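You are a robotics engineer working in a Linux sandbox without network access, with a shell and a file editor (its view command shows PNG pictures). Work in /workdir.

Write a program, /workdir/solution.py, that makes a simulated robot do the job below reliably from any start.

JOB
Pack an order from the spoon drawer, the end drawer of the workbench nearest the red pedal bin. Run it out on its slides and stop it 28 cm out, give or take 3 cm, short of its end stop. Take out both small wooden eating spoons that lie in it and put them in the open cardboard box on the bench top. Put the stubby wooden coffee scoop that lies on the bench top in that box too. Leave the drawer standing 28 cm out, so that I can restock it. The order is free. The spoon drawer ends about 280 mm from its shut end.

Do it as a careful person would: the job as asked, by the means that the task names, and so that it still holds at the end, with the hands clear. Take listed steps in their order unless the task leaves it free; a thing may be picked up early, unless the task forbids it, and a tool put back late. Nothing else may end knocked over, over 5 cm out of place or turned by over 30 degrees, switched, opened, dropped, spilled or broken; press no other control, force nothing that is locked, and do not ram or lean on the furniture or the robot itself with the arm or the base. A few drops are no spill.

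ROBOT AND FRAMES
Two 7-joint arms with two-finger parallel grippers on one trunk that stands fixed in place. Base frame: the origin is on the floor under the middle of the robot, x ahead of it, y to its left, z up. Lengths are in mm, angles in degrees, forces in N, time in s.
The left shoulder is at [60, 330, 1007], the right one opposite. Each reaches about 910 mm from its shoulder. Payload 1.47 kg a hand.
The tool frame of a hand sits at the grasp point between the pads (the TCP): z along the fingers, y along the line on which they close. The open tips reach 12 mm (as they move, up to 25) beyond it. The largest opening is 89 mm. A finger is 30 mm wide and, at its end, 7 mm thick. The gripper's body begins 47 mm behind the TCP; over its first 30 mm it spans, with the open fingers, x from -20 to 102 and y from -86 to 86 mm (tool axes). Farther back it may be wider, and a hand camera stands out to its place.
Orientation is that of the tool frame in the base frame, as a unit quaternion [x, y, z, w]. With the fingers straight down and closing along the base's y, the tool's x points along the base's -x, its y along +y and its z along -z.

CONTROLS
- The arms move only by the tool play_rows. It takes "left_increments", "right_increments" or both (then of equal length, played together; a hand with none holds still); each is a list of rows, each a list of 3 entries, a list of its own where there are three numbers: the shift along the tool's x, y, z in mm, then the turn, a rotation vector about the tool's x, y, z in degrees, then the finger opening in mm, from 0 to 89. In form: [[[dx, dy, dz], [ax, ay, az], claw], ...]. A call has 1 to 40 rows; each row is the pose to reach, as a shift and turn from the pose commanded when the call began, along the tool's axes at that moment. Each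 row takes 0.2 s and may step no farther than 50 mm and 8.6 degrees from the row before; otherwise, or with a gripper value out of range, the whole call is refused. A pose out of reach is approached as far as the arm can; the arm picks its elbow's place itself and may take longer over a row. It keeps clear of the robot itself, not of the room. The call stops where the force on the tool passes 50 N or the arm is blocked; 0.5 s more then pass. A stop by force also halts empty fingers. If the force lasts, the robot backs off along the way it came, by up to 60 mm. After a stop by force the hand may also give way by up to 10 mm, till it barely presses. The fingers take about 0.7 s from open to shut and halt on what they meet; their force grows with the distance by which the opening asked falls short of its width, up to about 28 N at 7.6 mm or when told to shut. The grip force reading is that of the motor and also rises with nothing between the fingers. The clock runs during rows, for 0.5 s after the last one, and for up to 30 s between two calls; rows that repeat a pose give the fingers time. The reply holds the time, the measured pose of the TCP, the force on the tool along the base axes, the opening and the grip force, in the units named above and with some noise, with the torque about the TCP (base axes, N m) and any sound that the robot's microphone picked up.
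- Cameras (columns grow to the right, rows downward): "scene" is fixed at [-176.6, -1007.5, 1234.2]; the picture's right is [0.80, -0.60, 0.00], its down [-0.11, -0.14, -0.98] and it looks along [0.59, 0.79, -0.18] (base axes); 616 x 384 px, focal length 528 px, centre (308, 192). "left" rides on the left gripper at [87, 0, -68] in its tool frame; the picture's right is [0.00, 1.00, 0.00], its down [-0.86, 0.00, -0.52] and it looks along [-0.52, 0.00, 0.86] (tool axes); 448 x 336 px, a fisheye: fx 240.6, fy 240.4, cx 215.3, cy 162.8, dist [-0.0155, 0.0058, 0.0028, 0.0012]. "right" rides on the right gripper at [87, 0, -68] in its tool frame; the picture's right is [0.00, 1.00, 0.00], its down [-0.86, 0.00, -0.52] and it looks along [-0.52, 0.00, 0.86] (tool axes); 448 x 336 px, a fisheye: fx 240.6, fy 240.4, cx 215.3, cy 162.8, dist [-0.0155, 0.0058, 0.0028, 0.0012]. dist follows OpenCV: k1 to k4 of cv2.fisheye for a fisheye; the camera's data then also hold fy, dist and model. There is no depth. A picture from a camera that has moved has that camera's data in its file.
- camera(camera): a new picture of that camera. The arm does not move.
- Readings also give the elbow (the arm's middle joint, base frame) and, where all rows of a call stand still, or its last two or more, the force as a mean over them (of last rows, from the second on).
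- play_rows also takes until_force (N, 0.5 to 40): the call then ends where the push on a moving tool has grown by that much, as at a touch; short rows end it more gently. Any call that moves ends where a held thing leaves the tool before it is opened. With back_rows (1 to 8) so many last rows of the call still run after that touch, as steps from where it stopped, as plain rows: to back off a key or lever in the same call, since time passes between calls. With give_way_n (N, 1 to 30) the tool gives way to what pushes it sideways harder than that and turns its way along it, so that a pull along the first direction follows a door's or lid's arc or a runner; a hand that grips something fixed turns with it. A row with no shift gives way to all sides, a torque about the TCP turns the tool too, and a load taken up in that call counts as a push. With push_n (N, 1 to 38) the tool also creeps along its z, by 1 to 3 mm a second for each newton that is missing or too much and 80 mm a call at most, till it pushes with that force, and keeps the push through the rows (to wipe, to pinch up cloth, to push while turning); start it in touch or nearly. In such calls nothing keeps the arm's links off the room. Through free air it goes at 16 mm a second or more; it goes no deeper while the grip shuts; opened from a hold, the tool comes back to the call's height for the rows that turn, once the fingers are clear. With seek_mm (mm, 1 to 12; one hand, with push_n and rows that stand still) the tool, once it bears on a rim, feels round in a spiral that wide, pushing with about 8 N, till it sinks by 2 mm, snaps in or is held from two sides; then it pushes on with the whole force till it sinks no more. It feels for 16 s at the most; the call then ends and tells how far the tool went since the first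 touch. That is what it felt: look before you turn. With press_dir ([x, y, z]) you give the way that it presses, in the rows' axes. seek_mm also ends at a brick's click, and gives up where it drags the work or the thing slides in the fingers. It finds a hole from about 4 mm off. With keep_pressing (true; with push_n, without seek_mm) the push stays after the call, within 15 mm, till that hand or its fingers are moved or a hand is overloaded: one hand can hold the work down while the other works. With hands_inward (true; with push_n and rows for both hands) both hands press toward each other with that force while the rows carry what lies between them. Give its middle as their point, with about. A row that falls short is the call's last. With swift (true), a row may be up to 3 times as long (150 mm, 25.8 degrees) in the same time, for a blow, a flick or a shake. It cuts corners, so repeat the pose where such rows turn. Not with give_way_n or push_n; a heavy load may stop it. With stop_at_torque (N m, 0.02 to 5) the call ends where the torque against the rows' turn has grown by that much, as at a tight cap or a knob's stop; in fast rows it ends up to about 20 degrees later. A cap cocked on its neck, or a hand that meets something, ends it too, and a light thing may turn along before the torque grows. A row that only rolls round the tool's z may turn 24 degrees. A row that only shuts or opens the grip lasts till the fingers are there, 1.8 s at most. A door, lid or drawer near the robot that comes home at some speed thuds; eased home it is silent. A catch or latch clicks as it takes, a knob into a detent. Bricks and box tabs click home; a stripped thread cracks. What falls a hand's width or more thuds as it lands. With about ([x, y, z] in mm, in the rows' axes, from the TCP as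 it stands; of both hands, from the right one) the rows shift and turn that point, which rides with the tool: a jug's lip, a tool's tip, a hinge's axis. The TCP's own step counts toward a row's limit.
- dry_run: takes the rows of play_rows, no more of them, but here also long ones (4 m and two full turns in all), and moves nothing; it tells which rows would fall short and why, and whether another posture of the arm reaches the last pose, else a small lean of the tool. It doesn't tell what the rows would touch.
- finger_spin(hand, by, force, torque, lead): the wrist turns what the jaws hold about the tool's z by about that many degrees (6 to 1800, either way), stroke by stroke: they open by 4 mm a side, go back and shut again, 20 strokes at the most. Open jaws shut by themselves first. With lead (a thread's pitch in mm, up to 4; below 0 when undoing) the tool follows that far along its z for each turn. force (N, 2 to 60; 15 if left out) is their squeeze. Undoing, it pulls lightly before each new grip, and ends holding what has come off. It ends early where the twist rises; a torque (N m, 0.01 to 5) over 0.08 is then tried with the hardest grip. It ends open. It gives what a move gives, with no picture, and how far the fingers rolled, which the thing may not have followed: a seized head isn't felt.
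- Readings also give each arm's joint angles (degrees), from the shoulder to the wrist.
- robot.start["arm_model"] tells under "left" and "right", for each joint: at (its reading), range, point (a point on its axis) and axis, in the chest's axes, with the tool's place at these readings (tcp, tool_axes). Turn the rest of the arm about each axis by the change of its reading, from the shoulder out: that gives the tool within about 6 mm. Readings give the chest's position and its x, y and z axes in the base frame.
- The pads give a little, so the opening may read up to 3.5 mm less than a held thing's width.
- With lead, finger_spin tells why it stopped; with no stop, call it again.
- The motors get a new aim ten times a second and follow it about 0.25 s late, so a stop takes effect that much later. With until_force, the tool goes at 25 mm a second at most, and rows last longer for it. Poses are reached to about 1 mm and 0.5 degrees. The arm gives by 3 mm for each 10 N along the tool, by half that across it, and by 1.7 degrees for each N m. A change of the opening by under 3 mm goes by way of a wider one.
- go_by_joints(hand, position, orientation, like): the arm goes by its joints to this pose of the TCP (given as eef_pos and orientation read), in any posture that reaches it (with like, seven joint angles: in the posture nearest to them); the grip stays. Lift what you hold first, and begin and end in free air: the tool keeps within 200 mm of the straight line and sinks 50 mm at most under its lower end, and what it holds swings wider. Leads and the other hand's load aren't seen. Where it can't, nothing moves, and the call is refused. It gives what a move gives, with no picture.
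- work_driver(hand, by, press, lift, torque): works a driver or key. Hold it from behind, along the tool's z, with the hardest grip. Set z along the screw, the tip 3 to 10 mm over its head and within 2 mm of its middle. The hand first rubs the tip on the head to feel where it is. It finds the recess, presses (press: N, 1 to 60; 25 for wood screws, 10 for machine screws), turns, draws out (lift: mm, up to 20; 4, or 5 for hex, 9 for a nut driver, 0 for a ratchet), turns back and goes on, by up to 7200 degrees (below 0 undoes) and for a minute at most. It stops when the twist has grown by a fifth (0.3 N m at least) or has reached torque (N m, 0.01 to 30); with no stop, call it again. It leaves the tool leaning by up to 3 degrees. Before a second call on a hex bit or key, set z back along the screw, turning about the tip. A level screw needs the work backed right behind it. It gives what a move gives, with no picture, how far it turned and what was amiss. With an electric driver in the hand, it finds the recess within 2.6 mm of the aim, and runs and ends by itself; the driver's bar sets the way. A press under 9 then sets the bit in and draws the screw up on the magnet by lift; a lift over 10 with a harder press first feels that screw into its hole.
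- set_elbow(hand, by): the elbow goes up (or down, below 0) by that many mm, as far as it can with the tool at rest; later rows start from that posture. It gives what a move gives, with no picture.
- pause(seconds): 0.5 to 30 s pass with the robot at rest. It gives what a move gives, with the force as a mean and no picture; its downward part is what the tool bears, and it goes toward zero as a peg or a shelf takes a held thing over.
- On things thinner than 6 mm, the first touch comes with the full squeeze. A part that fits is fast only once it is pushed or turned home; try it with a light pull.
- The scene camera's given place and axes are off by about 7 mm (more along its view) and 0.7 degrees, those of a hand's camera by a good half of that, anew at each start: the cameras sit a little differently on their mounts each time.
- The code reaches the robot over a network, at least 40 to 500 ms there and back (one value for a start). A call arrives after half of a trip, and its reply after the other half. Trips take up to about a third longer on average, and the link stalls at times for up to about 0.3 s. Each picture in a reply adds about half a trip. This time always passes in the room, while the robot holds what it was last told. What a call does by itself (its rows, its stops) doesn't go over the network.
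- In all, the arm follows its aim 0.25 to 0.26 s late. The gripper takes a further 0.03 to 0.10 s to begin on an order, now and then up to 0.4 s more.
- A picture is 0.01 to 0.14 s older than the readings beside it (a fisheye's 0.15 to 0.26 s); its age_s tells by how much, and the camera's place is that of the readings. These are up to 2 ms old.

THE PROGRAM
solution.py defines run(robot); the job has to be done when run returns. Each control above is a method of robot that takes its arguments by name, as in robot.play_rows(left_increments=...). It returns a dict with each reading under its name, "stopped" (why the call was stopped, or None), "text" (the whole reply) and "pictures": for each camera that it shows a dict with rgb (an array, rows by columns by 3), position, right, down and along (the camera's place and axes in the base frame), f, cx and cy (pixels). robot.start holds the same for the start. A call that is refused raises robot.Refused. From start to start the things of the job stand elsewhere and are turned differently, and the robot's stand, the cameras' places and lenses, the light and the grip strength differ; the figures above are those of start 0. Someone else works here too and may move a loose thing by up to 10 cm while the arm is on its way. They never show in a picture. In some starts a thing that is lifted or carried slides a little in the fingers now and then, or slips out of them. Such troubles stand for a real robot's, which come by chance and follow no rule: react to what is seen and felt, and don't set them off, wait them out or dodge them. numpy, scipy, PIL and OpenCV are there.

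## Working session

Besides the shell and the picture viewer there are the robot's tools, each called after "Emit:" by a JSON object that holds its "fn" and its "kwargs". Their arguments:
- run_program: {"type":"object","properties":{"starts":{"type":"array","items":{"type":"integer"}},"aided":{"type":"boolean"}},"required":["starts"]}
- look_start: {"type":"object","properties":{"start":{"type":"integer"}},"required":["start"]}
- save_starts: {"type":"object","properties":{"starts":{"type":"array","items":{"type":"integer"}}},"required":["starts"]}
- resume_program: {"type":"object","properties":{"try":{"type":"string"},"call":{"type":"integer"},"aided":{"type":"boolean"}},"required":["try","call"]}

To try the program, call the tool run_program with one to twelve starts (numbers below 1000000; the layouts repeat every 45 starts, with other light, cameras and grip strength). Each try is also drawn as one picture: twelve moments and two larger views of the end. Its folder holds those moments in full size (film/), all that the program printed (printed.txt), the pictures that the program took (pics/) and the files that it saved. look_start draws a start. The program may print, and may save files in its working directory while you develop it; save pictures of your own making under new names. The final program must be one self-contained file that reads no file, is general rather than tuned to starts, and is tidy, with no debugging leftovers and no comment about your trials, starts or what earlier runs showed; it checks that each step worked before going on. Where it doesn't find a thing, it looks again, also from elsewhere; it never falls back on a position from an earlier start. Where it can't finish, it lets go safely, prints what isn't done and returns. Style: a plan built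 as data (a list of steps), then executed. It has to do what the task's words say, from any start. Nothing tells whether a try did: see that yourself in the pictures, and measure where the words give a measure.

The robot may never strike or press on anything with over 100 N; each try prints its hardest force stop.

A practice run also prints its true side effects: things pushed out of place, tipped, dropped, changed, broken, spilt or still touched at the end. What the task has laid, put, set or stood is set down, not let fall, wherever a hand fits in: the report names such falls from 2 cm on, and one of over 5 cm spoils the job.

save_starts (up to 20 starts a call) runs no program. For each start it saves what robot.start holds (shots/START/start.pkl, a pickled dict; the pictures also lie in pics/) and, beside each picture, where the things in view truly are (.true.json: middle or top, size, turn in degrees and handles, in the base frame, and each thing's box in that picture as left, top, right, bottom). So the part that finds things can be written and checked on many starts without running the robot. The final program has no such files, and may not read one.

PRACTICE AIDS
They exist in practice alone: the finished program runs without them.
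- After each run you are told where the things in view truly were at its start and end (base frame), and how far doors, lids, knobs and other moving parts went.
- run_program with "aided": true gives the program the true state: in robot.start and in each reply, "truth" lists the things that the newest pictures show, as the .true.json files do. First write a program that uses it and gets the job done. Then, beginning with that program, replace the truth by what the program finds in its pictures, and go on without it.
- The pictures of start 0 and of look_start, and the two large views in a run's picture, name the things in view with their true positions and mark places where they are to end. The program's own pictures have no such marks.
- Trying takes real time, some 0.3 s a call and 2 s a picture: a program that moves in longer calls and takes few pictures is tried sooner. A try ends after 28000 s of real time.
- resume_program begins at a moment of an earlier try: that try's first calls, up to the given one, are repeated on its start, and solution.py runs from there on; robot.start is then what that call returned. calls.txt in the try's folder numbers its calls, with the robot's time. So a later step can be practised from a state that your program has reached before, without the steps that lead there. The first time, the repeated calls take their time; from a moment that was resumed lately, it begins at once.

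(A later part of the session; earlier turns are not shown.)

```bash
cd /workdir; cat dev/p/a_geometry.py dev/p/c_plan.py
```

```text
"""Pack an order: two spoons from the spoon drawer and the coffee scoop go into the box.

Things are found by matching their outlines in the hand cameras' pictures. Grasps and
the ways in and out are chosen by testing a wire model of the hand against the bench,
the drawer and the box. Poses are 4 x 4 matrices in the base frame; mm, degrees, N.
"""
from dataclasses import dataclass, replace
from functools import cache
from itertools import islice
from types import SimpleNamespace

import cv2
import numpy as np
from scipy.optimize import least_squares, minimize
from scipy.spatial.transform import Rotation

# ---------------------------------------------------------------------------- poses

X, Y, Z = np.eye(3)


def shift(x=0.0, y=0.0, z=0.0):
    offsets = np.stack(np.broadcast_arrays(x, y, z), -1)
    poses = np.tile(np.eye(4), offsets.shape[:-1] + (1, 1))
    poses[..., :3, 3] = offsets
    return poses


def spin(axis, degrees):
    vectors = np.asarray(degrees, float)[..., None] * axis
    poses = shift(np.zeros(vectors.shape[:-1]))
    turns = Rotation.from_rotvec(vectors.reshape(-1, 3), degrees=True).as_matrix()
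    poses[..., :3, :3] = turns.reshape(vectors.shape[:-1] + (3, 3))
    return poses


def attitude(lean_x, lean_y, yaw):
    """Fingers down, camera toward `yaw`, then the tips tilted toward +x and +y."""
    lean = np.multiply.outer(lean_y, X) - np.multiply.outer(lean_x, Y)
    return spin(lean, 1.0) @ spin(Z, yaw) @ spin(X, 180)


def angles(pose):
    """The three numbers from which `attitude` makes this orientation."""
    tool = pose[:3, 2]
    lean = unit(tool[:2]) * np.degrees(np.arccos(np.clip(-tool[2], -1, 1)))
    level = attitude(*lean, 0)[:3, :3].T @ pose[:3, 0]
    return np.r_[lean, np.degrees(np.arctan2(-level[1], level[0]))]


def blend(start, end, shares, long_way=False):
    """Poses on the straight way between two poses, the fingers staying downward."""
    first = np.r_[start[:3, 3], angles(start)]
    change = np.r_[end[:3, 3], angles(end)] - first
    change[5] = (change[5] + 180) % 360 - 180
    change[5] -= 360 * np.sign(change[5]) * long_way
    values = (first + np.multiply.outer(shares, change)).T
    return shift(*values[:3]) @ attitude(*values[3:])


def apply(poses, points):
    return points @ poses[..., :3, :3].swapaxes(-1, -2) + poses[..., None, :3, 3]


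def lowest(poses, points):
    return (poses[..., 2, :3] @ points.T).min(-1) + poses[..., 2, 3]


def distance(a, b):
    return np.linalg.norm(a[..., :3, 3] - b[..., :3, 3], axis=-1)


def unit(vectors):
    return vectors / (np.linalg.norm(vectors, axis=-1, keepdims=True) + 1e-9)


def across(vectors, axis):
    return vectors - axis * (vectors * axis).sum(-1, keepdims=True)


def both_signs(*values):
    return sorted({*values, *(-v for v in values)})


def combinations(**choices):
    grids = np.meshgrid(*choices.values(), indexing="ij")
    return SimpleNamespace(**{name: grid.ravel() for name, grid in zip(choices, grids)})


def wire(corners, spacing=7.0):
    corners = np.asarray(corners, float)
    edges = [np.linspace(a, b, int(np.linalg.norm(b - a) / spacing) + 1, endpoint=False)
             for a, b in zip(corners, corners[1:])]
    return np.vstack(edges + [corners[-1:]])


# ------------------------------------------------------------------------ the robot

SHOULDERS = {"left": np.array([60.0, 330, 1007]), "right": np.array([60.0, -330, 1007])}
UPPER_ARM, FOREARM, WRIST_BACK, WRIST_ASIDE, LINK_RADIUS = 297.7, 351.2, 247, 76, 55
CAMERA = np.array([87.0, 0, -68])
OPEN = 89


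def finger_parts(opening):
    """Corners of the blade and of the links of the +y finger, on their +x side."""
    pad = opening / 2
    swing = np.arcsin((pad - 9) / 55)
    tip = 55 * np.cos(swing) - 29.9
    knuckle = [7, 35 + 54 * np.sin(swing + 0.506), 54 * np.cos(swing + 0.506) - 89]
    blade = [[0, pad + 7, tip], [12, pad + 7, tip], [15, pad + 7, tip - 3], [15, pad + 7, tip - 43],
             [15, pad, tip - 43], [15, pad, tip - 3]]
    links = [[7, pad + 13, tip - 11], [8, pad + 14, tip - 38], [12, pad + 18, tip - 45],
             knuckle, [7, 45, -88]]
    return np.array(blade), np.array(links)


def hand_cloud(opening):
    """Points along the edges of the hand, its camera and its wrist, in the tool frame."""
    blade, links = finger_parts(opening)
    finger = np.vstack([wire(blade[:4]), wire(links)])
    body = [[[-22, 0, -47], [-22, 30, -47], [-37, 10, -150]], [[-14, 49, -50], [-20, 41, -150]],
            [[31, 0, -47], [31, 36, -47], [37, 10, -150]], [[22, 50, -50], [20, 41, -150]],
            [[4, 52, -52], [0, 48, -135], [0, 53, -156], [0, 53, -174]],
            [[-33, 17, -82], [-58, 17, -82], [-58, 17, -118], [-38, 17, -118]],
            [[38, 8, -122], [72, 15, -76], [92, 15, -63], [106, 15, -85], [86, 15, -99], [38, 8, -130]]]
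    body += [[[38 * np.cos(a), 38 * np.sin(a), z] for z in (-150, -270)] for a in np.radians(range(15, 180, 30))]
    half = np.vstack([finger, finger * [-1, 1, 1]] + [wire(line, 12) for line in body])
    return np.vstack([half, half * [1, -1, 1]])


def posture(side, poses):
    """Estimate the arm at these tool poses, with its elbow up and a little outward."""
    shoulder, tool = SHOULDERS[side], poses[..., :3, 2]
    flange = poses[..., :3, 3] - WRIST_BACK * tool - shoulder
    span = np.linalg.norm(flange - WRIST_ASIDE * unit(across(flange, tool)), axis=-1, keepdims=True)
    foot = np.minimum((span ** 2 + UPPER_ARM ** 2 - FOREARM ** 2) / (2 * span), UPPER_ARM)
    outward = unit(across(Z + 0.4 * np.sign(shoulder[1]) * Y, unit(flange)))
    elbow = foot * unit(flange) + np.sqrt(np.maximum(UPPER_ARM ** 2 - foot ** 2, 0)) * outward
    aside = unit(across(elbow - flange, tool))
    roll = np.arctan2(-(aside * poses[..., :3, 1]).sum(-1), -(aside * poses[..., :3, 0]).sum(-1))
    return SimpleNamespace(spare=UPPER_ARM + FOREARM - span[..., 0], roll=np.degrees(roll),
                           wrist=shoulder + flange + WRIST_ASIDE * aside, elbow=shoulder + elbow)


# ------------------------------------------------------------------------ the things

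# The bench frame lies on the top's front edge, over the middle of the spoon drawer,
# x pointing into the bench. The drawer's frame is the same, moved out with the drawer.
# The box frame lies on the bench top under the middle of the opening, x lengthwise.
# A block is given by its lowest and its highest corner.
BENCH_TOP = 880.0
BENCH_CORNER = 312.0
BENCH_BLOCKS = [([0, -1500, -19], [900, BENCH_CORNER, 0]),
                ([28, -1500, -62], [900, 270, -19]),
                ([28, 190, -880], [900, 270, -19]),
                ([28, -1500, -880], [900, -190, -19]),
                ([-12, -600, -160], [28, -300, -130])]
DRAWER_FLOOR = -182.0
DRAWER_BLOCKS = [([-10, -190, -200], [51, 190, -69]),
                 ([51, -183, -200], [62, 183, -110]),
                 ([51, 171, -200], [460, 190, -110]),
                 ([51, -190, -200], [460, -171, -110]),
                 ([440, -190, -200], [460, 190, -110])]
HANDLE = shift(-5, 0, -145)
BOX_FLOOR, BOX_RIM = 3.0, 90.0
BOX_PROFILE = np.array([[133.5, 63, BOX_RIM], [153.5, 83, 47], [134, 63.5, 0]])
BOX_BLOCKS = [([-156, 60, -20], [156, 86, BOX_RIM]), ([-156, -86, -20], [156, -60, BOX_RIM]),
              ([130, -86, -20], [156, 86, BOX_RIM]), ([-156, -86, -20], [-130, 86, BOX_RIM])]


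class Utensil:
    """A handle and a bowl. Its frame lies on the support, x pointing to the bowl."""

    def __init__(self, name, handle, bowl, heights, stations, rolls):
        self.name, self.stations, self.rolls = name, stations, rolls
        self.handle = np.array(handle, float)
        self.middle_height = heights[0]
        centre, length, width = bowl
        arc = np.radians(np.linspace(148, 0, 30))
        side = np.vstack([self.handle, np.c_[centre + length * np.cos(arc), width * np.sin(arc)]])
        ring = np.vstack([side, side[-2::-1] * [1, -1]])
        run = np.r_[0, np.cumsum(np.linalg.norm(np.diff(ring, axis=0), axis=1))]
        marks = np.arange(0, run[-1], 3.0)
        x, y = (np.interp(marks, run, column) for column in ring.T)
        self.points = np.c_[x, y, np.interp(x, [centre - length - 15, centre - length], heights)]
        self.normals = unit(np.cross(np.roll(self.points, -1, 0) - np.roll(self.points, 1, 0), Z))
        self.side = side
        self.bowl = centre
        self.ends = [(x.min() + 9, 9), (centre + length - width, width)]
        self.cloud = np.vstack([self.points[::3], [[centre, 0, 0], [x.min() + 5, 0, heights[0] - 5]]])
        self.blocks = [([x.min(), -self.handle[:, 1].max(), -20], [centre, self.handle[:, 1].max(), heights[0] + 4]),
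                       ([centre - length, -width, -20], [centre + length, width, heights[1] + 3])]

    def half_width(self, station):
        return np.interp(station, *self.side.T)

    def outline(self, eye):
        return self.points, self.normals


SPOON = Utensil("spoon", [(-86, 0), (-85.5, 5), (-81, 8), (-74, 8.5), (-40, 7.5), (13, 4.7), (22, 6)],
                bowl=(56.5, 29.5, 20.3), heights=(5, 10), stations={-45: 0, -57: 0.3, -25: 0.5, -7: 1.5, 56.5: 3, -70: 7},
                rolls=(0, 6))
SCOOP = Utensil("scoop", [(-57, 0), (-56.9, 7), (-54, 9.5), (-46, 10), (-8, 6.5), (1, 8)],
                bowl=(31, 26, 24.5), heights=(13, 17), stations={-36: 0, -22: 0.5, -46: 0.5},
                rolls=(0, 7, 14, 20))


def clearance(poses, cloud, bodies):
    """Least gap between the cloud, carried by each pose, and the bodies (frame, blocks)."""
    gap = np.full(poses.shape[:-2], 100.0)
    cloud = np.asarray(cloud, np.float32).T
    for frame, blocks in bodies:
        local = (np.linalg.inv(frame) @ poses).astype(np.float32)
        points = local[..., :3, :3] @ cloud + local[..., :3, 3:]
        for low, high in np.float32(blocks)[..., None]:
            outside = np.abs(points - (low + high) / 2) - (high - low) / 2
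            gap = np.minimum(gap, outside.max(-2).min(-1))
    return gap


def arm_allows(side, poses, bodies):
    """Whether the poses are in easy reach, with the wrist and the forearm clear."""
    arm = posture(side, poses)
    links = np.stack([arm.wrist + share * (arm.elbow - arm.wrist) for share in (0, 0.2, 0.4)])
    room = clearance(shift(*np.moveaxis(links, -1, 0)), [[0, 0, 0]], bodies).min(0)
    return (arm.spare > 6) & (np.abs(arm.roll) < 142) & (room > LINK_RADIUS)


# ------------------------------------------------------------------------- planning

DRAWER_OUT, DRAWER_FARTHEST = 280.0, 304.0
CARRY_HEIGHT = BENCH_TOP + BOX_RIM + 100
HOVER = 1.5
MARGIN = 4.0
RELEASE = 10.0
REGRASP = 6.0
STANDOFF, END_SLANT = 4.0, 35
HEADINGS = np.arange(0, 360, 30)


def crowding(gap):
    """Cost of passing this close to something."""
    return np.where(gap < MARGIN, np.inf, np.maximum(12 - gap, 0) ** 2 / 12)


def ranked(costs):
    return [i for i in np.argsort(costs, kind="stable") if np.isfinite(costs[i])]


def onto(poses, cloud, height):
    """Lower or raise the poses till the cloud's lowest point is at this height."""
    return shift(z=height - lowest(poses, cloud)) @ poses


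def grasps(side, kind, item, bodies, plain=False):
    """Pinches across the handle, best first."""
    c = combinations(station=list(kind.stations), flip=(0, 180), pitch=both_signs(0, 15, 30, 40, 48, 54, 60, 66),
                     roll=[0] if plain else both_signs(*kind.rolls), play=[20] if plain else [20, 11])
    tilt = spin(Z, c.flip) @ spin(Y, c.pitch) @ spin(X, c.roll + 180)
    pinch = shift(x=11 * np.clip(-tilt[:, 2, 0] * 4, -1, 1), z=21)
    poses = item @ shift(c.station) @ tilt @ np.linalg.inv(pinch)
    openings = np.round(2 * kind.half_width(c.station) + c.play)
    gaps = np.full(len(poses), -100.0)
    for opening in np.unique(openings):
        cloud, chosen = hand_cloud(opening), openings == opening
        poses[chosen] = onto(poses[chosen], cloud[cloud[:, 2] > 0], item[2, 3] + HOVER)
        chosen &= arm_allows(side, poses, bodies) & (lowest(poses, cloud[cloud[:, 2] < -30]) > item[2, 3] + 10)
        gaps[chosen] = clearance(poses[chosen], cloud, bodies)
    costs = (crowding(gaps) + (c.pitch / 35) ** 2 + 3 * np.abs(c.roll) / max(kind.rolls) + (20 - c.play) / 4
             + [kind.stations[s] for s in c.station])
    return [SimpleNamespace(side=side, pose=poses[i], opening=openings[i], station=c.station[i], cost=costs[i],
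                            width=2 * kind.half_width(c.station[i]), held=np.linalg.inv(poses[i]) @ item)
            for i in ranked(costs)]


def way_out(side, start, opening, load, outward, bodies):
    """Three poses that lead from a place of work up to free air, and their cost."""
    c = combinations(axial=(1, 0), back=np.arange(0, 220, 30), aside=both_signs(0, 50), rise=(60, 95, 140))
    near = shift(z=14 * (1 - c.axial)) @ start @ shift(z=-22 * c.axial)
    middle = shift(*(np.outer(outward, c.back) + np.outer(np.cross(Z, outward), c.aside) + np.outer(Z, c.rise))) @ start
    top = shift(z=CARRY_HEIGHT - middle[:, 2, 3]) @ middle
    costs = (c.back + np.abs(c.aside) + np.abs(c.rise - 95)) / 150
    costs[~arm_allows(side, np.stack([near, middle, top]), bodies).all(0)] = np.inf
    cloud = hand_cloud(opening)
    load_gap = np.minimum(clearance(start, load, bodies), MARGIN) if len(load) else 0
    for a, b, shares in ((start, near, (0.5, 1)), (near, middle, np.arange(1, 7) / 6), (middle, top, np.arange(1, 9) / 8)):
        for share in shares:
            alive = np.isfinite(costs)
            poses = (a + share * (b - a))[alive]
            gaps = clearance(poses, cloud, bodies)
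            if len(load):
                gaps = np.minimum(gaps, clearance(poses, load, bodies) + MARGIN + 0.5 - load_gap * (b is not top))
            costs[alive] += crowding(gaps) / 8
    best = np.argmin(costs)
    return [near[best], middle[best], top[best]], costs[best]


class Bay:
    """A walled place to lay things in, and the poses in which the hand comes lowest there."""

    def __init__(self, floor, rim, inside, walls, spacing, **choices):
        self.floor, self.rim, self.inside, self.walls, self.spacing = floor, rim, inside, np.float32(walls), spacing
        c = combinations(yaw=range(0, 360, 15), pitch=both_signs(0, 12, 24, 36, 48), **choices)
        self.choices = shift(c.x, c.y) @ spin(Z, c.yaw) @ spin(X, c.roll + 180) @ spin(Y, c.pitch)

    @cache
    def lowest_poses(self, opening):
        cloud, poses = np.float32(hand_cloud(opening)), []
        for part in np.array_split(self.choices, len(self.choices) // 500 + 1):
            x, y, z = np.moveaxis(np.float32(part[:, :3, :3]) @ cloud.T + np.float32(part[:, :3, 3:]), 1, 0)
            ground = np.full_like(z, self.floor + 3)
            for low, high in self.walls + np.float32([[-7], [7]]):
                over = (low[0] < x) & (x < high[0]) & (low[1] < y) & (y < high[1])
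                ground = np.where(over, np.maximum(ground, high[2] - 4), ground)
            poses.append(shift(z=(ground - z).max(1)) @ part)
        poses = np.concatenate(poses)
        return poses[poses[:, 2, 3] < self.floor + 85]

    def berths(self, side, frame, opening):
        """Those of the lowest poses that the arm can take with the bay at this frame."""
        poses = self.lowest_poses(opening)
        return poses[arm_allows(side, frame @ poses, [(frame, self.walls)])]


BOX_BAY = Bay(BOX_FLOOR, BOX_RIM, inside=(123, 53), walls=BOX_BLOCKS, spacing=0.15,
              x=both_signs(0, 25, 50, 75), y=both_signs(0, 8, 16, 26), roll=both_signs(0, 8, 16, 24, 32))
TRAY = shift(-110, 0, DRAWER_FLOOR)
TRAY_BAY = Bay(0, BOX_RIM - DRAWER_FLOOR, inside=(95, 150), spacing=1.0,
               walls=np.vstack([DRAWER_BLOCKS - DRAWER_OUT * X, BENCH_BLOCKS[:3]]) - TRAY[:3, 3],
               x=both_signs(0, 25, 50), y=both_signs(0, 40, 80), roll=[0])


def set_down(kind, grasp, bay, frame, berths, contents, onward):
    """The berth at which the held thing is let go most gently.

    An end that meets the floor first pivots in the pinch. `onward` is a further cost
    for each of the HEADINGS in which the thing may come to lie.
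    """
    in_hand = np.c_[grasp.held[:, :2], grasp.held @ [grasp.station, 0, 0, 1]]
    axis, sideways, pinch = (berths.reshape(-1, 4) @ in_hand).reshape(-1, 4, 3).transpose(2, 0, 1)
    height, rise = np.maximum(pinch[:, 2] - bay.floor, 0), axis[:, 2]
    levers = np.maximum([grasp.station - kind.side[0, 0], kind.bowl - grasp.station], 15)
    settled = np.clip(rise, -height / levers[1], height / levers[0])
    strain = np.abs(rise - settled) * 100 / np.where(rise > 0, *levers)
    falls = height - grasp.station * settled
    heading = unit(axis[:, :2])
    middle = pinch[:, :2] - grasp.station * heading
    fits = (np.abs(rise) < 0.72) & (strain < 1.1) & (falls < 42)
    for along, radius in kind.ends:
        fits &= (np.abs(middle + along * heading) + radius < bay.inside).all(1)
    yaws = np.degrees(np.arctan2(heading[:, 1], heading[:, 0]))
    costs = (falls / 8) ** 2 + 2 * np.maximum(falls - 17, 0) + 3 * strain ** 2 + 5 * sideways[:, 2] ** 2
    if onward is not None:
        costs += np.interp(yaws, HEADINGS, onward, period=360) + np.linalg.norm(middle, axis=1) / 30
    chosen = np.flatnonzero(fits)[np.argsort(costs[fits])[:400]]
    poses = frame @ berths[chosen]
    lowest_parts = np.vstack([apply(grasp.held, kind.cloud[::2]), [[15, 0, 28], [-15, 0, 28]]])
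    entries = onto(poses, lowest_parts, frame[2, 3] + bay.rim + 14)
    lying = frame @ shift(*middle[chosen].T, bay.floor) @ spin(Z, yaws[chosen])
    overlap = np.clip(15 - clearance(poses, [22 * Z], contents), 0, 20)
    overlap += np.clip(8 - clearance(lying, kind.cloud[::3], contents), 0, 20)
    costs = np.where(arm_allows(grasp.side, entries, []), costs[chosen] + overlap * bay.spacing, np.inf)
    for best in ranked(costs):
        return SimpleNamespace(pose=poses[best], entry=entries[best], lying=lying[best], fall=falls[chosen[best]],
                               cost=costs[best])
    return SimpleNamespace(cost=np.inf)


@cache
def fingertip_tilts():
    """Attitudes of the shut hand with its tips just above the ground, and their leans."""
    c = combinations(lean=(0, 12, 24, 36, 46, 53, 59), toward=np.radians(range(0, 360, 30)), yaw=range(0, 360, 15))
    cloud = hand_cloud(0)
    tilts = attitude(c.lean * np.cos(c.toward), c.lean * np.sin(c.toward), c.yaw)
    tilts = onto(tilts, cloud[cloud[:, 2] > 0], HOVER)
    usable = (lowest(tilts, cloud[cloud[:, 2] < -30]) > 10) & ((c.lean > 0) | (c.toward == 0))
    return tilts[usable], c.lean[usable]


@cache
def touches(kind):
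    """Where the shut fingertips can push on a thing, in its frame.

    Each has a contact (x into the thing), a slant of the push from that x, and the
    hand's poses with their costs. The sides are pushed squarely, the ends aslant.
    """
    (end, _), (tip, _) = kind.side[[0, -1]]
    places = [(shift(station, -sign * kind.half_width(station)) @ spin(Z, 90 * sign), 0, [0])
              for station in (end + 22, end / 2, kind.bowl - 45, kind.bowl) for sign in (1, -1)]
    places += [(contact, slant, [-9, 0, 9])
               for contact in (shift(end), shift(tip) @ spin(Z, 180)) for slant in (-END_SLANT, END_SLANT)]
    tilts, leans = fingertip_tilts()
    cloud, found = hand_cloud(0), []
    tips = np.float32(apply(tilts, cloud[cloud[:, 2] > -5]))
    middle = np.average(tips[..., 1], 1, tips[..., 2] < HOVER + 4)
    for contact, slant, offsets in places:
        outline = np.float32(apply(np.linalg.inv(contact), kind.points[::2]))
        facing = np.abs(unit(tilts[:, :2, :2].swapaxes(1, 2)) @ spin(Z, 0.7 * slant)[:2, 0]).max(1)
        for offset in offsets:
            aside = tips[..., 1] + (offset - middle)[:, None]
            low = np.ma.masked_where(tips[..., 2] > kind.middle_height + 2, aside)
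            cover = np.minimum(low.max(1), -low.min(1)).filled(0)
            usable = (cover > 3) & (facing > 0.95) if slant else np.full(len(tilts), True)
            meets = (np.abs(aside[usable, :, None] - outline[:, 1]) < 5) & (tips[usable, :, 2:] < outline[:, 2] + 8)
            standoff = np.where(meets, tips[usable, :, :1] - outline[:, 0], -np.inf).max((1, 2)) + STANDOFF
            found.append(SimpleNamespace(contact=contact, slant=slant, costs=(leans[usable] / 35) ** 2 + abs(slant) / 6,
                                         poses=contact @ shift(-standoff, offset - middle[usable]) @ tilts[usable]))
    return found


def pushed(kind, item, contact, stroke, bodies):
    """Where the thing ends when its contact is carried along the stroke; None if it jams."""
    arm, turn = -contact[:3, 3], 0.0
    for _ in range(4):
        lever = (item @ spin(Z, turn))[:3, :3] @ arm
        turn += np.degrees(np.cross(stroke / 4, lever)[2] / (lever @ lever + kind.bowl ** 2))
    outcomes = shift(*stroke) @ item @ shift(*-arm) @ spin(Z, turn + np.array(sorted(range(-24, 25, 4), key=abs))) @ shift(*arm)
    free = clearance(outcomes, kind.cloud, bodies) > min(clearance(item, kind.cloud, bodies), 0) - 1
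    return outcomes[free.argmax()] if free.any() else None


def nudges(kind, item, awkwardness, bodies):
    """Pushes with the shut fingertips that leave the thing easier to take."""
    cloud, options = hand_cloud(0), []
    for touch in touches(kind):
        direction = (item @ touch.contact @ spin(Z, touch.slant))[:3, 0]
        outcomes = {length: pushed(kind, item, touch.contact, length * direction, bodies) for length in (25, 45, 65)}
        gains = {length: awkwardness(item) - awkwardness(outcome)
                 for length, outcome in outcomes.items() if outcome is not None}
        for side in SHOULDERS if max(gains.values(), default=0) > 3 else ():
            usable = arm_allows(side, item @ touch.poses, bodies)
            starts, costs = item @ touch.poses[usable], touch.costs[usable]
            gaps = clearance(starts, cloud, bodies)
            for length, gain in gains.items():
                ends, clear = shift(*(length + STANDOFF) * direction) @ starts, gaps >= MARGIN
                gaps[clear] = np.minimum(gaps[clear], clearance(ends[clear], cloud, bodies))
                totals = costs + crowding(gaps) - gain / 3
                options += [SimpleNamespace(side=side, pose=starts[i], end=ends[i], outcome=outcomes[length],
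                                            slant=touch.slant,  # DEBUG
                                            cost=totals[i]) for i in ranked(totals)[:3] if gain > 3]
    return options


def on_bench(item):
    return item[2, 3] > BENCH_TOP - 1


def cheapest(options):
    return sorted(options, key=lambda option: option.cost)


class Site:
    """What is known of the workplace, and the choice of the next move in it."""

    def __init__(self):
        self.bench = self.box = None
        self.out = 0.0
        self.packed = []
        self.in_drawer = []
        self.failed = []
        self.regrasps = 0
        self.known_berths = {}

    def furniture(self):
        if self.bench is None:
            return []
        bodies = [(self.bench, BENCH_BLOCKS), (self.bench @ shift(-self.out), DRAWER_BLOCKS)]
        return bodies + [(self.box, BOX_BLOCKS)] * (self.box is not None)

    def count(self, kind):
        return sum(packed is kind for packed, _ in self.packed)

    def recount(self, kind, items):
        """Take these things, seen in the box, as its contents of that kind."""
        self.packed = [entry for entry in self.packed if entry[0] is not kind]
        self.packed += [(kind, np.linalg.inv(self.box) @ item) for item in items]

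    def hides(self, view, item):
        """Whether the line of sight to this place on the bench leads through the box."""
        sight = [view.on_plane(view.project(item[:3, 3]), BENCH_TOP + height) for height in (0, 45, BOX_RIM)]
        return (np.abs(apply(np.linalg.inv(self.box), np.array(sight))[:, :2]) < BOX_PROFILE[0, :2]).all(1).any()

    def neighbours(self, item):
        return [(pose, kind.blocks) for kind, pose in self.in_drawer if pose is not item]

    def obstacles(self, item):
        return self.furniture()[2:] if on_bench(item) else self.furniture() + self.neighbours(item)

    def frame(self, bay):
        return self.box if bay is BOX_BAY else self.bench @ TRAY

    def reluctance(self, pose):
        """Extra cost of a pose near to one that has gone wrong before."""
        return 10 * sum(np.abs(pose - failed)[:3].dot([60, 60, 60, 1]).max() < 25 for failed in self.failed)

    def berth(self, kind, item, grasp, bay, onward=None):
        frame, opening = self.frame(bay), 10 * np.ceil((grasp.width + RELEASE) / 10)
        key = (grasp.side, opening, frame.tobytes())
        if key not in self.known_berths:
            self.known_berths[key] = bay.berths(grasp.side, frame, opening)
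        packed = [(self.box @ pose, other.blocks) for other, pose in self.packed]
        contents = packed if bay is BOX_BAY else self.neighbours(item)
        return set_down(kind, grasp, bay, frame, self.known_berths[key], contents, onward)

    def transfers(self, kind, item, bay, onward=None):
        """The few best grasps with which the thing can be taken to the bay."""
        options, limit, bodies = [], 100, self.obstacles(item)
        for grasp in cheapest(grasp for side in SHOULDERS for grasp in grasps(side, kind, item, bodies)):
            if grasp.cost + (0 if onward is None else min(onward)) > limit:
                break
            berth = self.berth(kind, item, grasp, bay, onward)
            cost = grasp.cost + berth.cost + self.reluctance(grasp.pose)
            if cost < limit:
                way, detour = way_out(grasp.side, grasp.pose, grasp.opening, apply(grasp.held, kind.cloud),
                                      -self.bench[:3, 0], bodies)
                move = SimpleNamespace(action="carry", kind=kind, item=item, side=grasp.side, pose=grasp.pose, way=way,
                                       grasp=grasp, bay=bay, onward=onward, berth=berth, cost=cost + detour)
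                options = cheapest(options + [move] * int(np.isfinite(detour)))[:4]
                limit = min(limit, options[-1].cost) if len(options) == 4 else limit
        return options

    def onward_costs(self, kind):
        """What the way to the box costs from the middle of the drawer, for each heading."""
        to_box, costs = {}, np.full(len(HEADINGS), 100.0)
        for index, item in enumerate(self.frame(TRAY_BAY) @ spin(Z, HEADINGS)):
            for side in SHOULDERS:
                for grasp in grasps(side, kind, item, self.furniture(), plain=True):
                    key = (side, *grasp.held.round(1).ravel())
                    if key not in to_box:
                        to_box[key] = self.berth(kind, item, grasp, BOX_BAY).cost
                    costs[index] = min(costs[index], grasp.cost + to_box[key])
        return costs + REGRASP * (1 + 2 * self.regrasps)

    def carries(self, kind, items):
        """Ways to the box: straight, or by the middle of the drawer for a better grasp."""
        options = cheapest(option for item in items for option in self.transfers(kind, item, BOX_BAY))
        if not options or options[0].cost > 2 * REGRASP:
            onward = self.onward_costs(kind)
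            options += [option for item in items for option in self.transfers(kind, item, TRAY_BAY, onward)]
        return cheapest(options)

    def awkwardness(self, kind, item):
        """How far the handle lies from open ground within easy reach."""
        stations = item @ shift(np.array([station for station in kind.stations if station < 0]))
        x, y, _ = apply(np.linalg.inv(self.bench), stations[:, :3, 3]).T
        if on_bench(item):
            reach = np.min([distance(stations, shift(*shoulder)) for shoulder in SHOULDERS.values()], 0)
            excesses = [reach - 660, 2 * (80 - clearance(stations, [[0, 0, 0]], self.obstacles(item))),
                        3 * (80 - x), 3 * (y - BENCH_CORNER + 80)]
        else:
            excesses = [x + 50, 2 * (np.abs(y) - 90), 2 * (150 - self.out - x)]
        excess = np.maximum(excesses, 0).sum(0)
        return (excess.min() + excess.mean()) / 2

    def pushes(self, kind, item):
        """Nudges that bring a thing out to where the hand can take it."""
        bodies = self.obstacles(item)
        options = nudges(kind, item, lambda pose: self.awkwardness(kind, pose), bodies)
        for option in options:
            option.cost += self.reluctance(option.pose)
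        for option in cheapest(options):
            (way, cost_in), (exit_way, cost_out) = (way_out(option.side, pose, 0, [], -self.bench[:3, 0], bodies)
                                                    for pose in (option.pose, option.end))
            if np.isfinite(cost_in + cost_out):
                yield SimpleNamespace(action="nudge", kind=kind, item=item, way=way, exit_way=exit_way, **vars(option))

    def moves(self, kind, items):
        yield from self.carries(kind, items)
        for item in items:
            yield from islice(self.pushes(kind, item), 5)
```

```bash
cd /workdir; cat dev/p/b_vision.py dev/p/d_hand.py
```

```text
# --------------------------------------------------------------------------- seeing


class View:
    """A fisheye picture from a hand, with the camera's mounting error taken out."""

    def __init__(self, picture, tool, opening, mount_error, load=()):
        self.rgb = picture["rgb"]
        self.given = (np.asarray(picture["position"], float),
                      np.column_stack([picture[key] for key in ("right", "down", "along")]))
        self.focal = np.array([picture["f"], picture["fy"]])
        self.centre = np.array([picture["cx"], picture["cy"]])
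        self.lens = np.r_[np.asarray(picture["dist"])[::-1], 1.0]
        self.correct(mount_error)
        self.free = np.zeros(self.rgb.shape[:2], np.uint8)
        cv2.circle(self.free, np.int32(self.centre).tolist(), 250, 1, -1)
        blade, links = finger_parts(opening)
        for part in (blade, links[:-1]):
            for mirror in (1, -1):
                corners = np.vstack([part, part * [-1, 1, 1]]) * [1, mirror, 1]
                hull = cv2.convexHull(np.int32(self.project(apply(tool, corners))))
                cv2.fillConvexPoly(self.free, hull, 0)
        if len(load):
            cv2.fillPoly(self.free, [np.int32(self.project(apply(tool, load[:-2])))], 0)
        self.free[-26:] = 0
        self.free = cv2.erode(self.free, np.ones((13, 13)))

    def correct(self, mount_error):
        position, axes = self.given
        self.position = position + axes @ mount_error[:3]
        self.axes = axes @ spin(mount_error[3:], 1.0)[:3, :3]

    def project(self, points):
        local = (points - self.position) @ self.axes
        radius = np.hypot(local[..., 0], local[..., 1]) + 1e-9
        angle = np.minimum(np.arctan2(radius, local[..., 2]), 1.4)
        scale = angle * np.polyval(self.lens, angle ** 2) / radius
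        return self.centre + self.focal * local[..., :2] * scale[..., None]

    def on_plane(self, pixels, height):
        flat = (pixels - self.centre) / self.focal
        angle = bent = np.linalg.norm(flat, axis=-1, keepdims=True)
        for _ in range(4):
            angle = bent / np.polyval(self.lens, angle ** 2)
        rays = np.concatenate([unit(flat) * np.sin(angle), np.cos(angle)], -1) @ self.axes.T
        return self.position + rays * (height - self.position[2]) / rays[..., 2:]

    def sample(self, image, points):
        pixels = self.project(points).astype(np.float32)
        return cv2.remap(image, pixels[..., 0], pixels[..., 1], cv2.INTER_LINEAR)

    def share_seen(self, points):
        return self.sample(self.free, points[None]).mean()

    def tone(self, mix):
        """A mix of the colours' logarithms: its steps do not depend on the light."""
        return cv2.GaussianBlur(np.log(self.rgb.astype(np.float32) + 8) @ np.float32(mix), (0, 0), 0.6)


def raster(area, height, cell):
    x, y = np.meshgrid(np.arange(*area[:2], cell), np.arange(*area[2:], cell), indexing="ij")
    return np.dstack([x, y, np.full(x.shape, float(height))])


@dataclass
class Pattern:
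    """An outline to look for. Its normals point to where the tone is higher."""
    outline: object
    mix: tuple
    spans: tuple = (1.5,)
    cell: float = 2.0
    yaws: range = range(0, 360, 4)
    least_score: float = 0.66


def edges(*lines):
    """A fixed outline of straight lines (start, end, normal)."""
    points = [wire(line[:2], 4.0) for line in lines]
    normals = [np.tile(line[2], (len(row), 1)) for line, row in zip(lines, points)]
    return lambda eye: (np.vstack(points), np.vstack(normals))


def box_outline(eye):
    """Seen from the eye, each side of the box ends at its rim, its flap or its foot."""
    lines = []
    for axis, sideways in ((0, Y * (BOX_PROFILE[0, 1] - 6)), (1, X * (BOX_PROFILE[0, 0] - 6))):
        for normal in (np.eye(3)[axis], -np.eye(3)[axis]):
            corner = BOX_PROFILE[np.argmax((BOX_PROFILE[:, axis] - eye @ normal) / (eye[2] - BOX_PROFILE[:, 2]))]
            middle = normal * corner[axis] + Z * corner[2]
            lines.append((middle - sideways, middle + sideways, normal))
    return edges(*lines)(eye)


BENCH_PATTERN = Pattern(edges(([0, -350, 0], [0, BENCH_CORNER, 0], X), ([0, BENCH_CORNER, 0], [400, BENCH_CORNER, 0], -Y)),
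                        mix=(0, 3, 0), spans=(6, 2.5), cell=3.0, yaws=range(-12, 13, 2), least_score=0.35)
HANDLE_PATTERN = Pattern(edges(([-5, -58, 0], [-5, 58, 0], X), ([5, -58, 0], [5, 58, 0], -X),
                               *[([12, y + side * 5, 0], [30, y + side * 5, 0], -side * Y)
                                 for y in (-67.5, 70.5) for side in (-1, 1)]),
                         mix=(-8, 0, 8), yaws=range(1), least_score=0.4)
PANEL_PATTERN = Pattern(edges(([33, -185, -69], [33, 185, -69], X), ([51, -185, -69], [51, 185, -69], -X),
                              ([35, 190, -69], [49, 190, -69], -Y), ([35, -190, -69], [49, -190, -69], Y)),
                        mix=(8, 0, -3), spans=(2.0,), yaws=range(1), least_score=0.6)
BOX_PATTERN = Pattern(box_outline, mix=(0, 0, 3), spans=(8, 3), cell=3.0, yaws=range(0, 180, 3), least_score=0.55)
ON_DARK, ON_PALE = (12, 0, -4), (24, 0, -16)


def locate(view, pattern, frame, area, count=3, least_seen=1.0):
    """Where the pattern lies within an area of the frame: (score, pose), best first.

    Outline that is hidden counts as missing, but for the share beyond `least_seen`.
    """
    image, cell = view.tone(pattern.mix), pattern.cell
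    points, normals = pattern.outline(Z * (BOX_RIM + 1))
    reach = int(np.linalg.norm(points[:, :2], axis=1).max() / cell) + 2
    grid = raster(np.add(area, np.array([-1, 1, -1, 1]) * (reach + 1) * cell), points[:, 2].mean(), cell)
    flat = cv2.GaussianBlur(view.sample(image, apply(frame, grid)), (0, 0), 0.7)
    slope = np.dstack(np.gradient(flat)) * 4.5 / cell
    free = cv2.erode(view.sample(view.free, apply(frame, grid)), np.ones((3, 3)))
    slope = np.float32(unit(slope) * (np.tanh(np.linalg.norm(slope, axis=2)) * free)[..., None])
    votes = []
    for turn in spin(Z, pattern.yaws):
        kernel = np.zeros((2 * reach + 1, 2 * reach + 1, 2), np.float32)
        rows, columns, _ = np.rint(apply(turn, points) / cell).astype(int).T + reach
        np.add.at(kernel, (rows, columns), apply(turn, normals)[:, :2])
        votes.append(cv2.matchTemplate(slope, kernel, cv2.TM_CCORR))
    best, best_yaw = np.max(votes, 0), np.argmax(votes, 0)

    def placed(guess):
        return frame @ shift(guess[0], guess[1]) @ spin(Z, guess[2])

    def misfit(guess, outline, span):
        sides = apply(placed(guess), np.stack([outline[0] + span * outline[1], outline[0] - span * outline[1]]))
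        tones, seen = view.sample(image, sides), view.sample(view.free, sides).min(0)
        return -(np.tanh(tones[0] - tones[1]) * seen).sum() / max(seen.sum(), least_seen * len(seen))

    found = []
    for _ in range(count):
        row, column = np.unravel_index(best.argmax(), best.shape)
        guess = np.r_[grid[row + reach, column + reach, :2], pattern.yaws[best_yaw[row, column]]]
        best[max(row - 10, 0):row + 11, max(column - 10, 0):column + 11] = -np.inf
        for span in pattern.spans:
            outline = pattern.outline(apply(np.linalg.inv(placed(guess)), view.position[None])[0])
            simplex = guess + np.vstack([np.zeros(3), np.diag([span, span, 1.5])])
            fit = minimize(misfit, guess, (outline, span), "Nelder-Mead",
                           options={"initial_simplex": simplex, "xatol": 0.1, "fatol": 1e-3})
            guess = fit.x
        if -fit.fun >= pattern.least_score:
            found.append((-fit.fun, placed(guess)))
    return sorted(found, key=lambda match: -match[0])


def shows_red_bin(view, bench):
    """Whether the red bin shows beyond the end of a bench at this pose."""
    beyond = view.sample(view.rgb, apply(bench, raster((-200, 300, BENCH_CORNER, 560), 0, 3)))
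    red, green, blue = np.moveaxis(beyond, -1, 0)
    return ((red > 1.8 * green) & (red > 1.6 * blue) & (red > 40)).sum() > 200


def matched_pixels(views, grid, reach, half=12):
    """Pixels at which pairs of views show the same patch of the grid's plane."""
    grains, usable, margin = [], [], half + reach
    for view in views:
        flat = view.sample(view.tone(Z), grid)
        grains.append(np.tanh(12 * (cv2.GaussianBlur(flat, (0, 0), 1) - cv2.GaussianBlur(flat, (0, 0), 5))))
        usable.append(cv2.erode(view.sample(view.free, grid), np.ones((2 * half + 1,) * 2)))
    for a in range(len(views)):
        for b in range(a):
            pairs = []
            for r, c in np.mgrid[margin:grid.shape[0] - margin:12, margin:grid.shape[1] - margin:12].reshape(2, -1).T:
                if not (usable[a][r, c] and usable[b][r, c]):
                    continue
                score = cv2.matchTemplate(grains[b][r - margin:r + margin + 1, c - margin:c + margin + 1],
                                          grains[a][r - half:r + half + 1, c - half:c + half + 1], cv2.TM_CCOEFF_NORMED)
                i, j = np.unravel_index(score.argmax(), score.shape)
                if score[i, j] > 0.7 and 0 < min(i, j) and max(i, j) < 2 * reach:
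                    before, at, after = np.c_[score[i - 1:i + 2, j], score[i, j - 1:j + 2]]
                    offset = [i - reach, j - reach] + (before - after) / np.minimum(2 * (before - 2 * at + after), -1e-6)
                    pairs.append((grid[r, c], grid[r, c] + offset @ [grid[1, 0] - grid[0, 0], grid[0, 1] - grid[0, 0]]))
            if pairs:
                pairs = np.array(pairs)
                yield views[a], views[b], views[a].project(pairs[:, 0]), views[b].project(pairs[:, 1])


def calibrate(views, grid):
    """The camera's mounting error that makes the views agree on the grain of the bench top."""
    def residuals(error, matches, scale):
        for view in views:
            view.correct(error)
        misses = [(b.project(a.on_plane(in_a, BENCH_TOP)) - in_b) / scale for a, b, in_a, in_b in matches]
        misses = np.vstack(misses + [np.zeros((1, 2))])
        robust = misses / np.sqrt(1 + (misses ** 2).sum(1, keepdims=True)) / 2
        return np.r_[robust.ravel(), error[:3] / 2.5, error[3:] / 0.25]

    mount_error = np.zeros(6)
    for reach, scale in ((12, 2.0), (4, 0.5)):
        matches = list(matched_pixels(views, grid, reach))
        mount_error = least_squares(residuals, mount_error, args=(matches, scale)).x
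        residuals(mount_error, matches, scale)
    return mount_error


# --------------------------------------------------------------------------- moving


class Mishap(Exception):
    """One attempt went wrong; a fresh look and another attempt may mend it."""


class Impasse(Mishap):
    """Another attempt would end the same way."""


class Hand:
    def __init__(self, robot, side):
        self.robot, self.side = robot, side
        self.reading = robot.start
        self.opening = OPEN
        self.load = np.zeros((0, 3))
        self.mount_error = None
        self.way_back = []
        self.outward = 1 if side == "left" else -1
        self.rest = shift(300, 480 * self.outward, 1250) @ attitude(0, 0, 0)

    @property
    def pose(self):
        pose = shift(*self.reading[self.side + "_eef_pos"])
        pose[:3, :3] = Rotation.from_quat(self.reading[self.side + "_orientation"]).as_matrix()
        return pose

    @property
    def width(self):
        return self.reading[self.side + "_grip_width"]

    def look(self):
        picture = self.robot.camera(camera=self.side)["pictures"][self.side]
        mount_error = np.zeros(6) if self.mount_error is None else self.mount_error
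        return View(picture, self.pose, self.width, mount_error, self.load)

    def unwind(self):
        """Go by the joints to the resting pose, the wrist in the middle of its range."""
        orientation = Rotation.from_matrix(self.rest[:3, :3]).as_quat()
        try:
            self.reading = self.robot.go_by_joints(hand=self.side, position=self.rest[:3, 3].tolist(),
                                                   orientation=orientation.tolist(), like=[-32, 0, 0, 90, 0, 60, -32])
        except self.robot.Refused as refusal:
            print("   unwind refused", refusal)  # DEBUG
            self.play(self.rest, 40)

    def path(self, start, goal, shares):
        """Poses from start to goal, turning the way round that spares the wrist's stop."""
        paths = [blend(start, goal, np.linspace(0, 1, 25), long_way) for long_way in (False, True)]
        rolls = [np.abs(np.unwrap(posture(self.side, poses).roll, period=360)).max() for poses in paths]
        return blend(start, goal, shares, rolls[0] > max(rolls[1], 185))

    def extent(self, start, goal):
        """Length and turn of the way from start to goal."""
        turns = Rotation.from_matrix(self.path(start, goal, np.linspace(0, 1, 9))[:, :3, :3])
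        return distance(start, goal), 8 * np.degrees((turns[:-1].inv() * turns[1:]).magnitude().max())

    def rows(self, poses):
        rows, before = [], np.zeros(3)
        for step in np.linalg.inv(self.pose) @ poses:
            turn = Rotation.from_matrix(step[:3, :3]).as_rotvec(degrees=True)
            before = min(turn, turn - 360 * unit(turn), key=lambda option: np.linalg.norm(option - before))
            rows.append([step[:3, 3].tolist(), before.tolist(), float(self.opening)])
        return {self.side + "_increments": rows}

    def can_follow(self, poses):
        stops = [self.pose, *poses]
        legs = [self.path(a, b, np.linspace(0, 1, int(self.extent(a, b)[1] / 45) + 2)[1:]) for a, b in zip(stops, stops[1:])]
        try:
            verdict = self.robot.dry_run(**self.rows(np.vstack(legs)[:40]))["text"]
            if "fall short" in verdict: print("   dry", self.side, [len(l) for l in legs], verdict[:230].replace("\n", " "))  # DEBUG
            return "fall short" not in verdict
        except self.robot.Refused:
            return False

    def play(self, goal, step, **options):
        """Go straight to the goal in rows of at most `step` mm; tell why it stopped, if it did."""
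        length, turn = self.extent(self.pose, goal)
        eased = "until_force" not in options
        count = int((1.5 if eased else 1) * max(length / step, turn / 7.5)) + 1
        if count > 38 or turn > 165:
            halfway = self.path(self.pose, goal, np.array([0.5]))[0]
            return self.play(halfway, step, **options) or self.play(goal, step, **options)
        shares = np.minimum(np.arange(1, count + 3) / count, 1)
        poses = self.path(self.pose, goal, shares ** 2 * (3 - 2 * shares) if eased else shares)
        self.reading = self.robot.play_rows(**self.rows(poses), **options)
        return self.reading["stopped"]

    def move(self, goal, step=40, **options):
        stopped = self.play(goal, step, **options)
        if not stopped and distance(self.pose, goal) > 4:
            stopped = self.play(goal, min(step, 10), **options)
        if stopped or distance(self.pose, goal) > 6:
            raise Mishap(f"the {self.side} hand did not arrive ({stopped or 'out of reach'})")

    def creep(self, goal):
        """Move among things: slowly, and no farther than to a light touch."""
        self.move(goal, 20, until_force=6)

    def lower(self, goal):
        """Come down to a pose near things: briskly at first, then creeping."""
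        if self.pose[2, 3] > goal[2, 3] + 60:
            self.move(shift(z=35) @ goal, 25)
        self.creep(goal)

    def withdraw(self, careful=False):
        """Follow the way back into free air; if careful, a snag on the way is a mishap."""
        while self.way_back:
            stop = self.way_back[0]
            if careful and len(self.way_back) > 1:
                self.creep(stop)
            elif careful:
                self.move(stop, 25)
            elif len(self.way_back) > 1:
                self.play(stop, 20, until_force=15)
            else:
                self.play(stop, 20)
            self.way_back = self.way_back[1:]

    def feel(self, depth, force=2.5, step=2):
        """Sink by at most this depth; tell whether something stopped the hand."""
        return bool(self.play(shift(z=-depth) @ self.pose, step, until_force=force))

    def grip(self, opening):
        self.opening = opening
        self.reading = self.robot.play_rows(**self.rows(np.stack([self.pose] * 4)))

    def release(self, opening):
        self.grip(opening)
        self.load = np.zeros((0, 3))

    def holds(self):
        return len(self.load) > 0 and self.width > 4


def viewpoint(target, range_mm, lean_x, lean_y, yaw):
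    """The tool's pose from which the target shows above the fingertips."""
    sight = np.array([-np.sin(np.radians(20)), 0, np.cos(np.radians(20))])
    return shift(*target) @ attitude(lean_x, lean_y, yaw) @ shift(*(-range_mm * sight - CAMERA))
```

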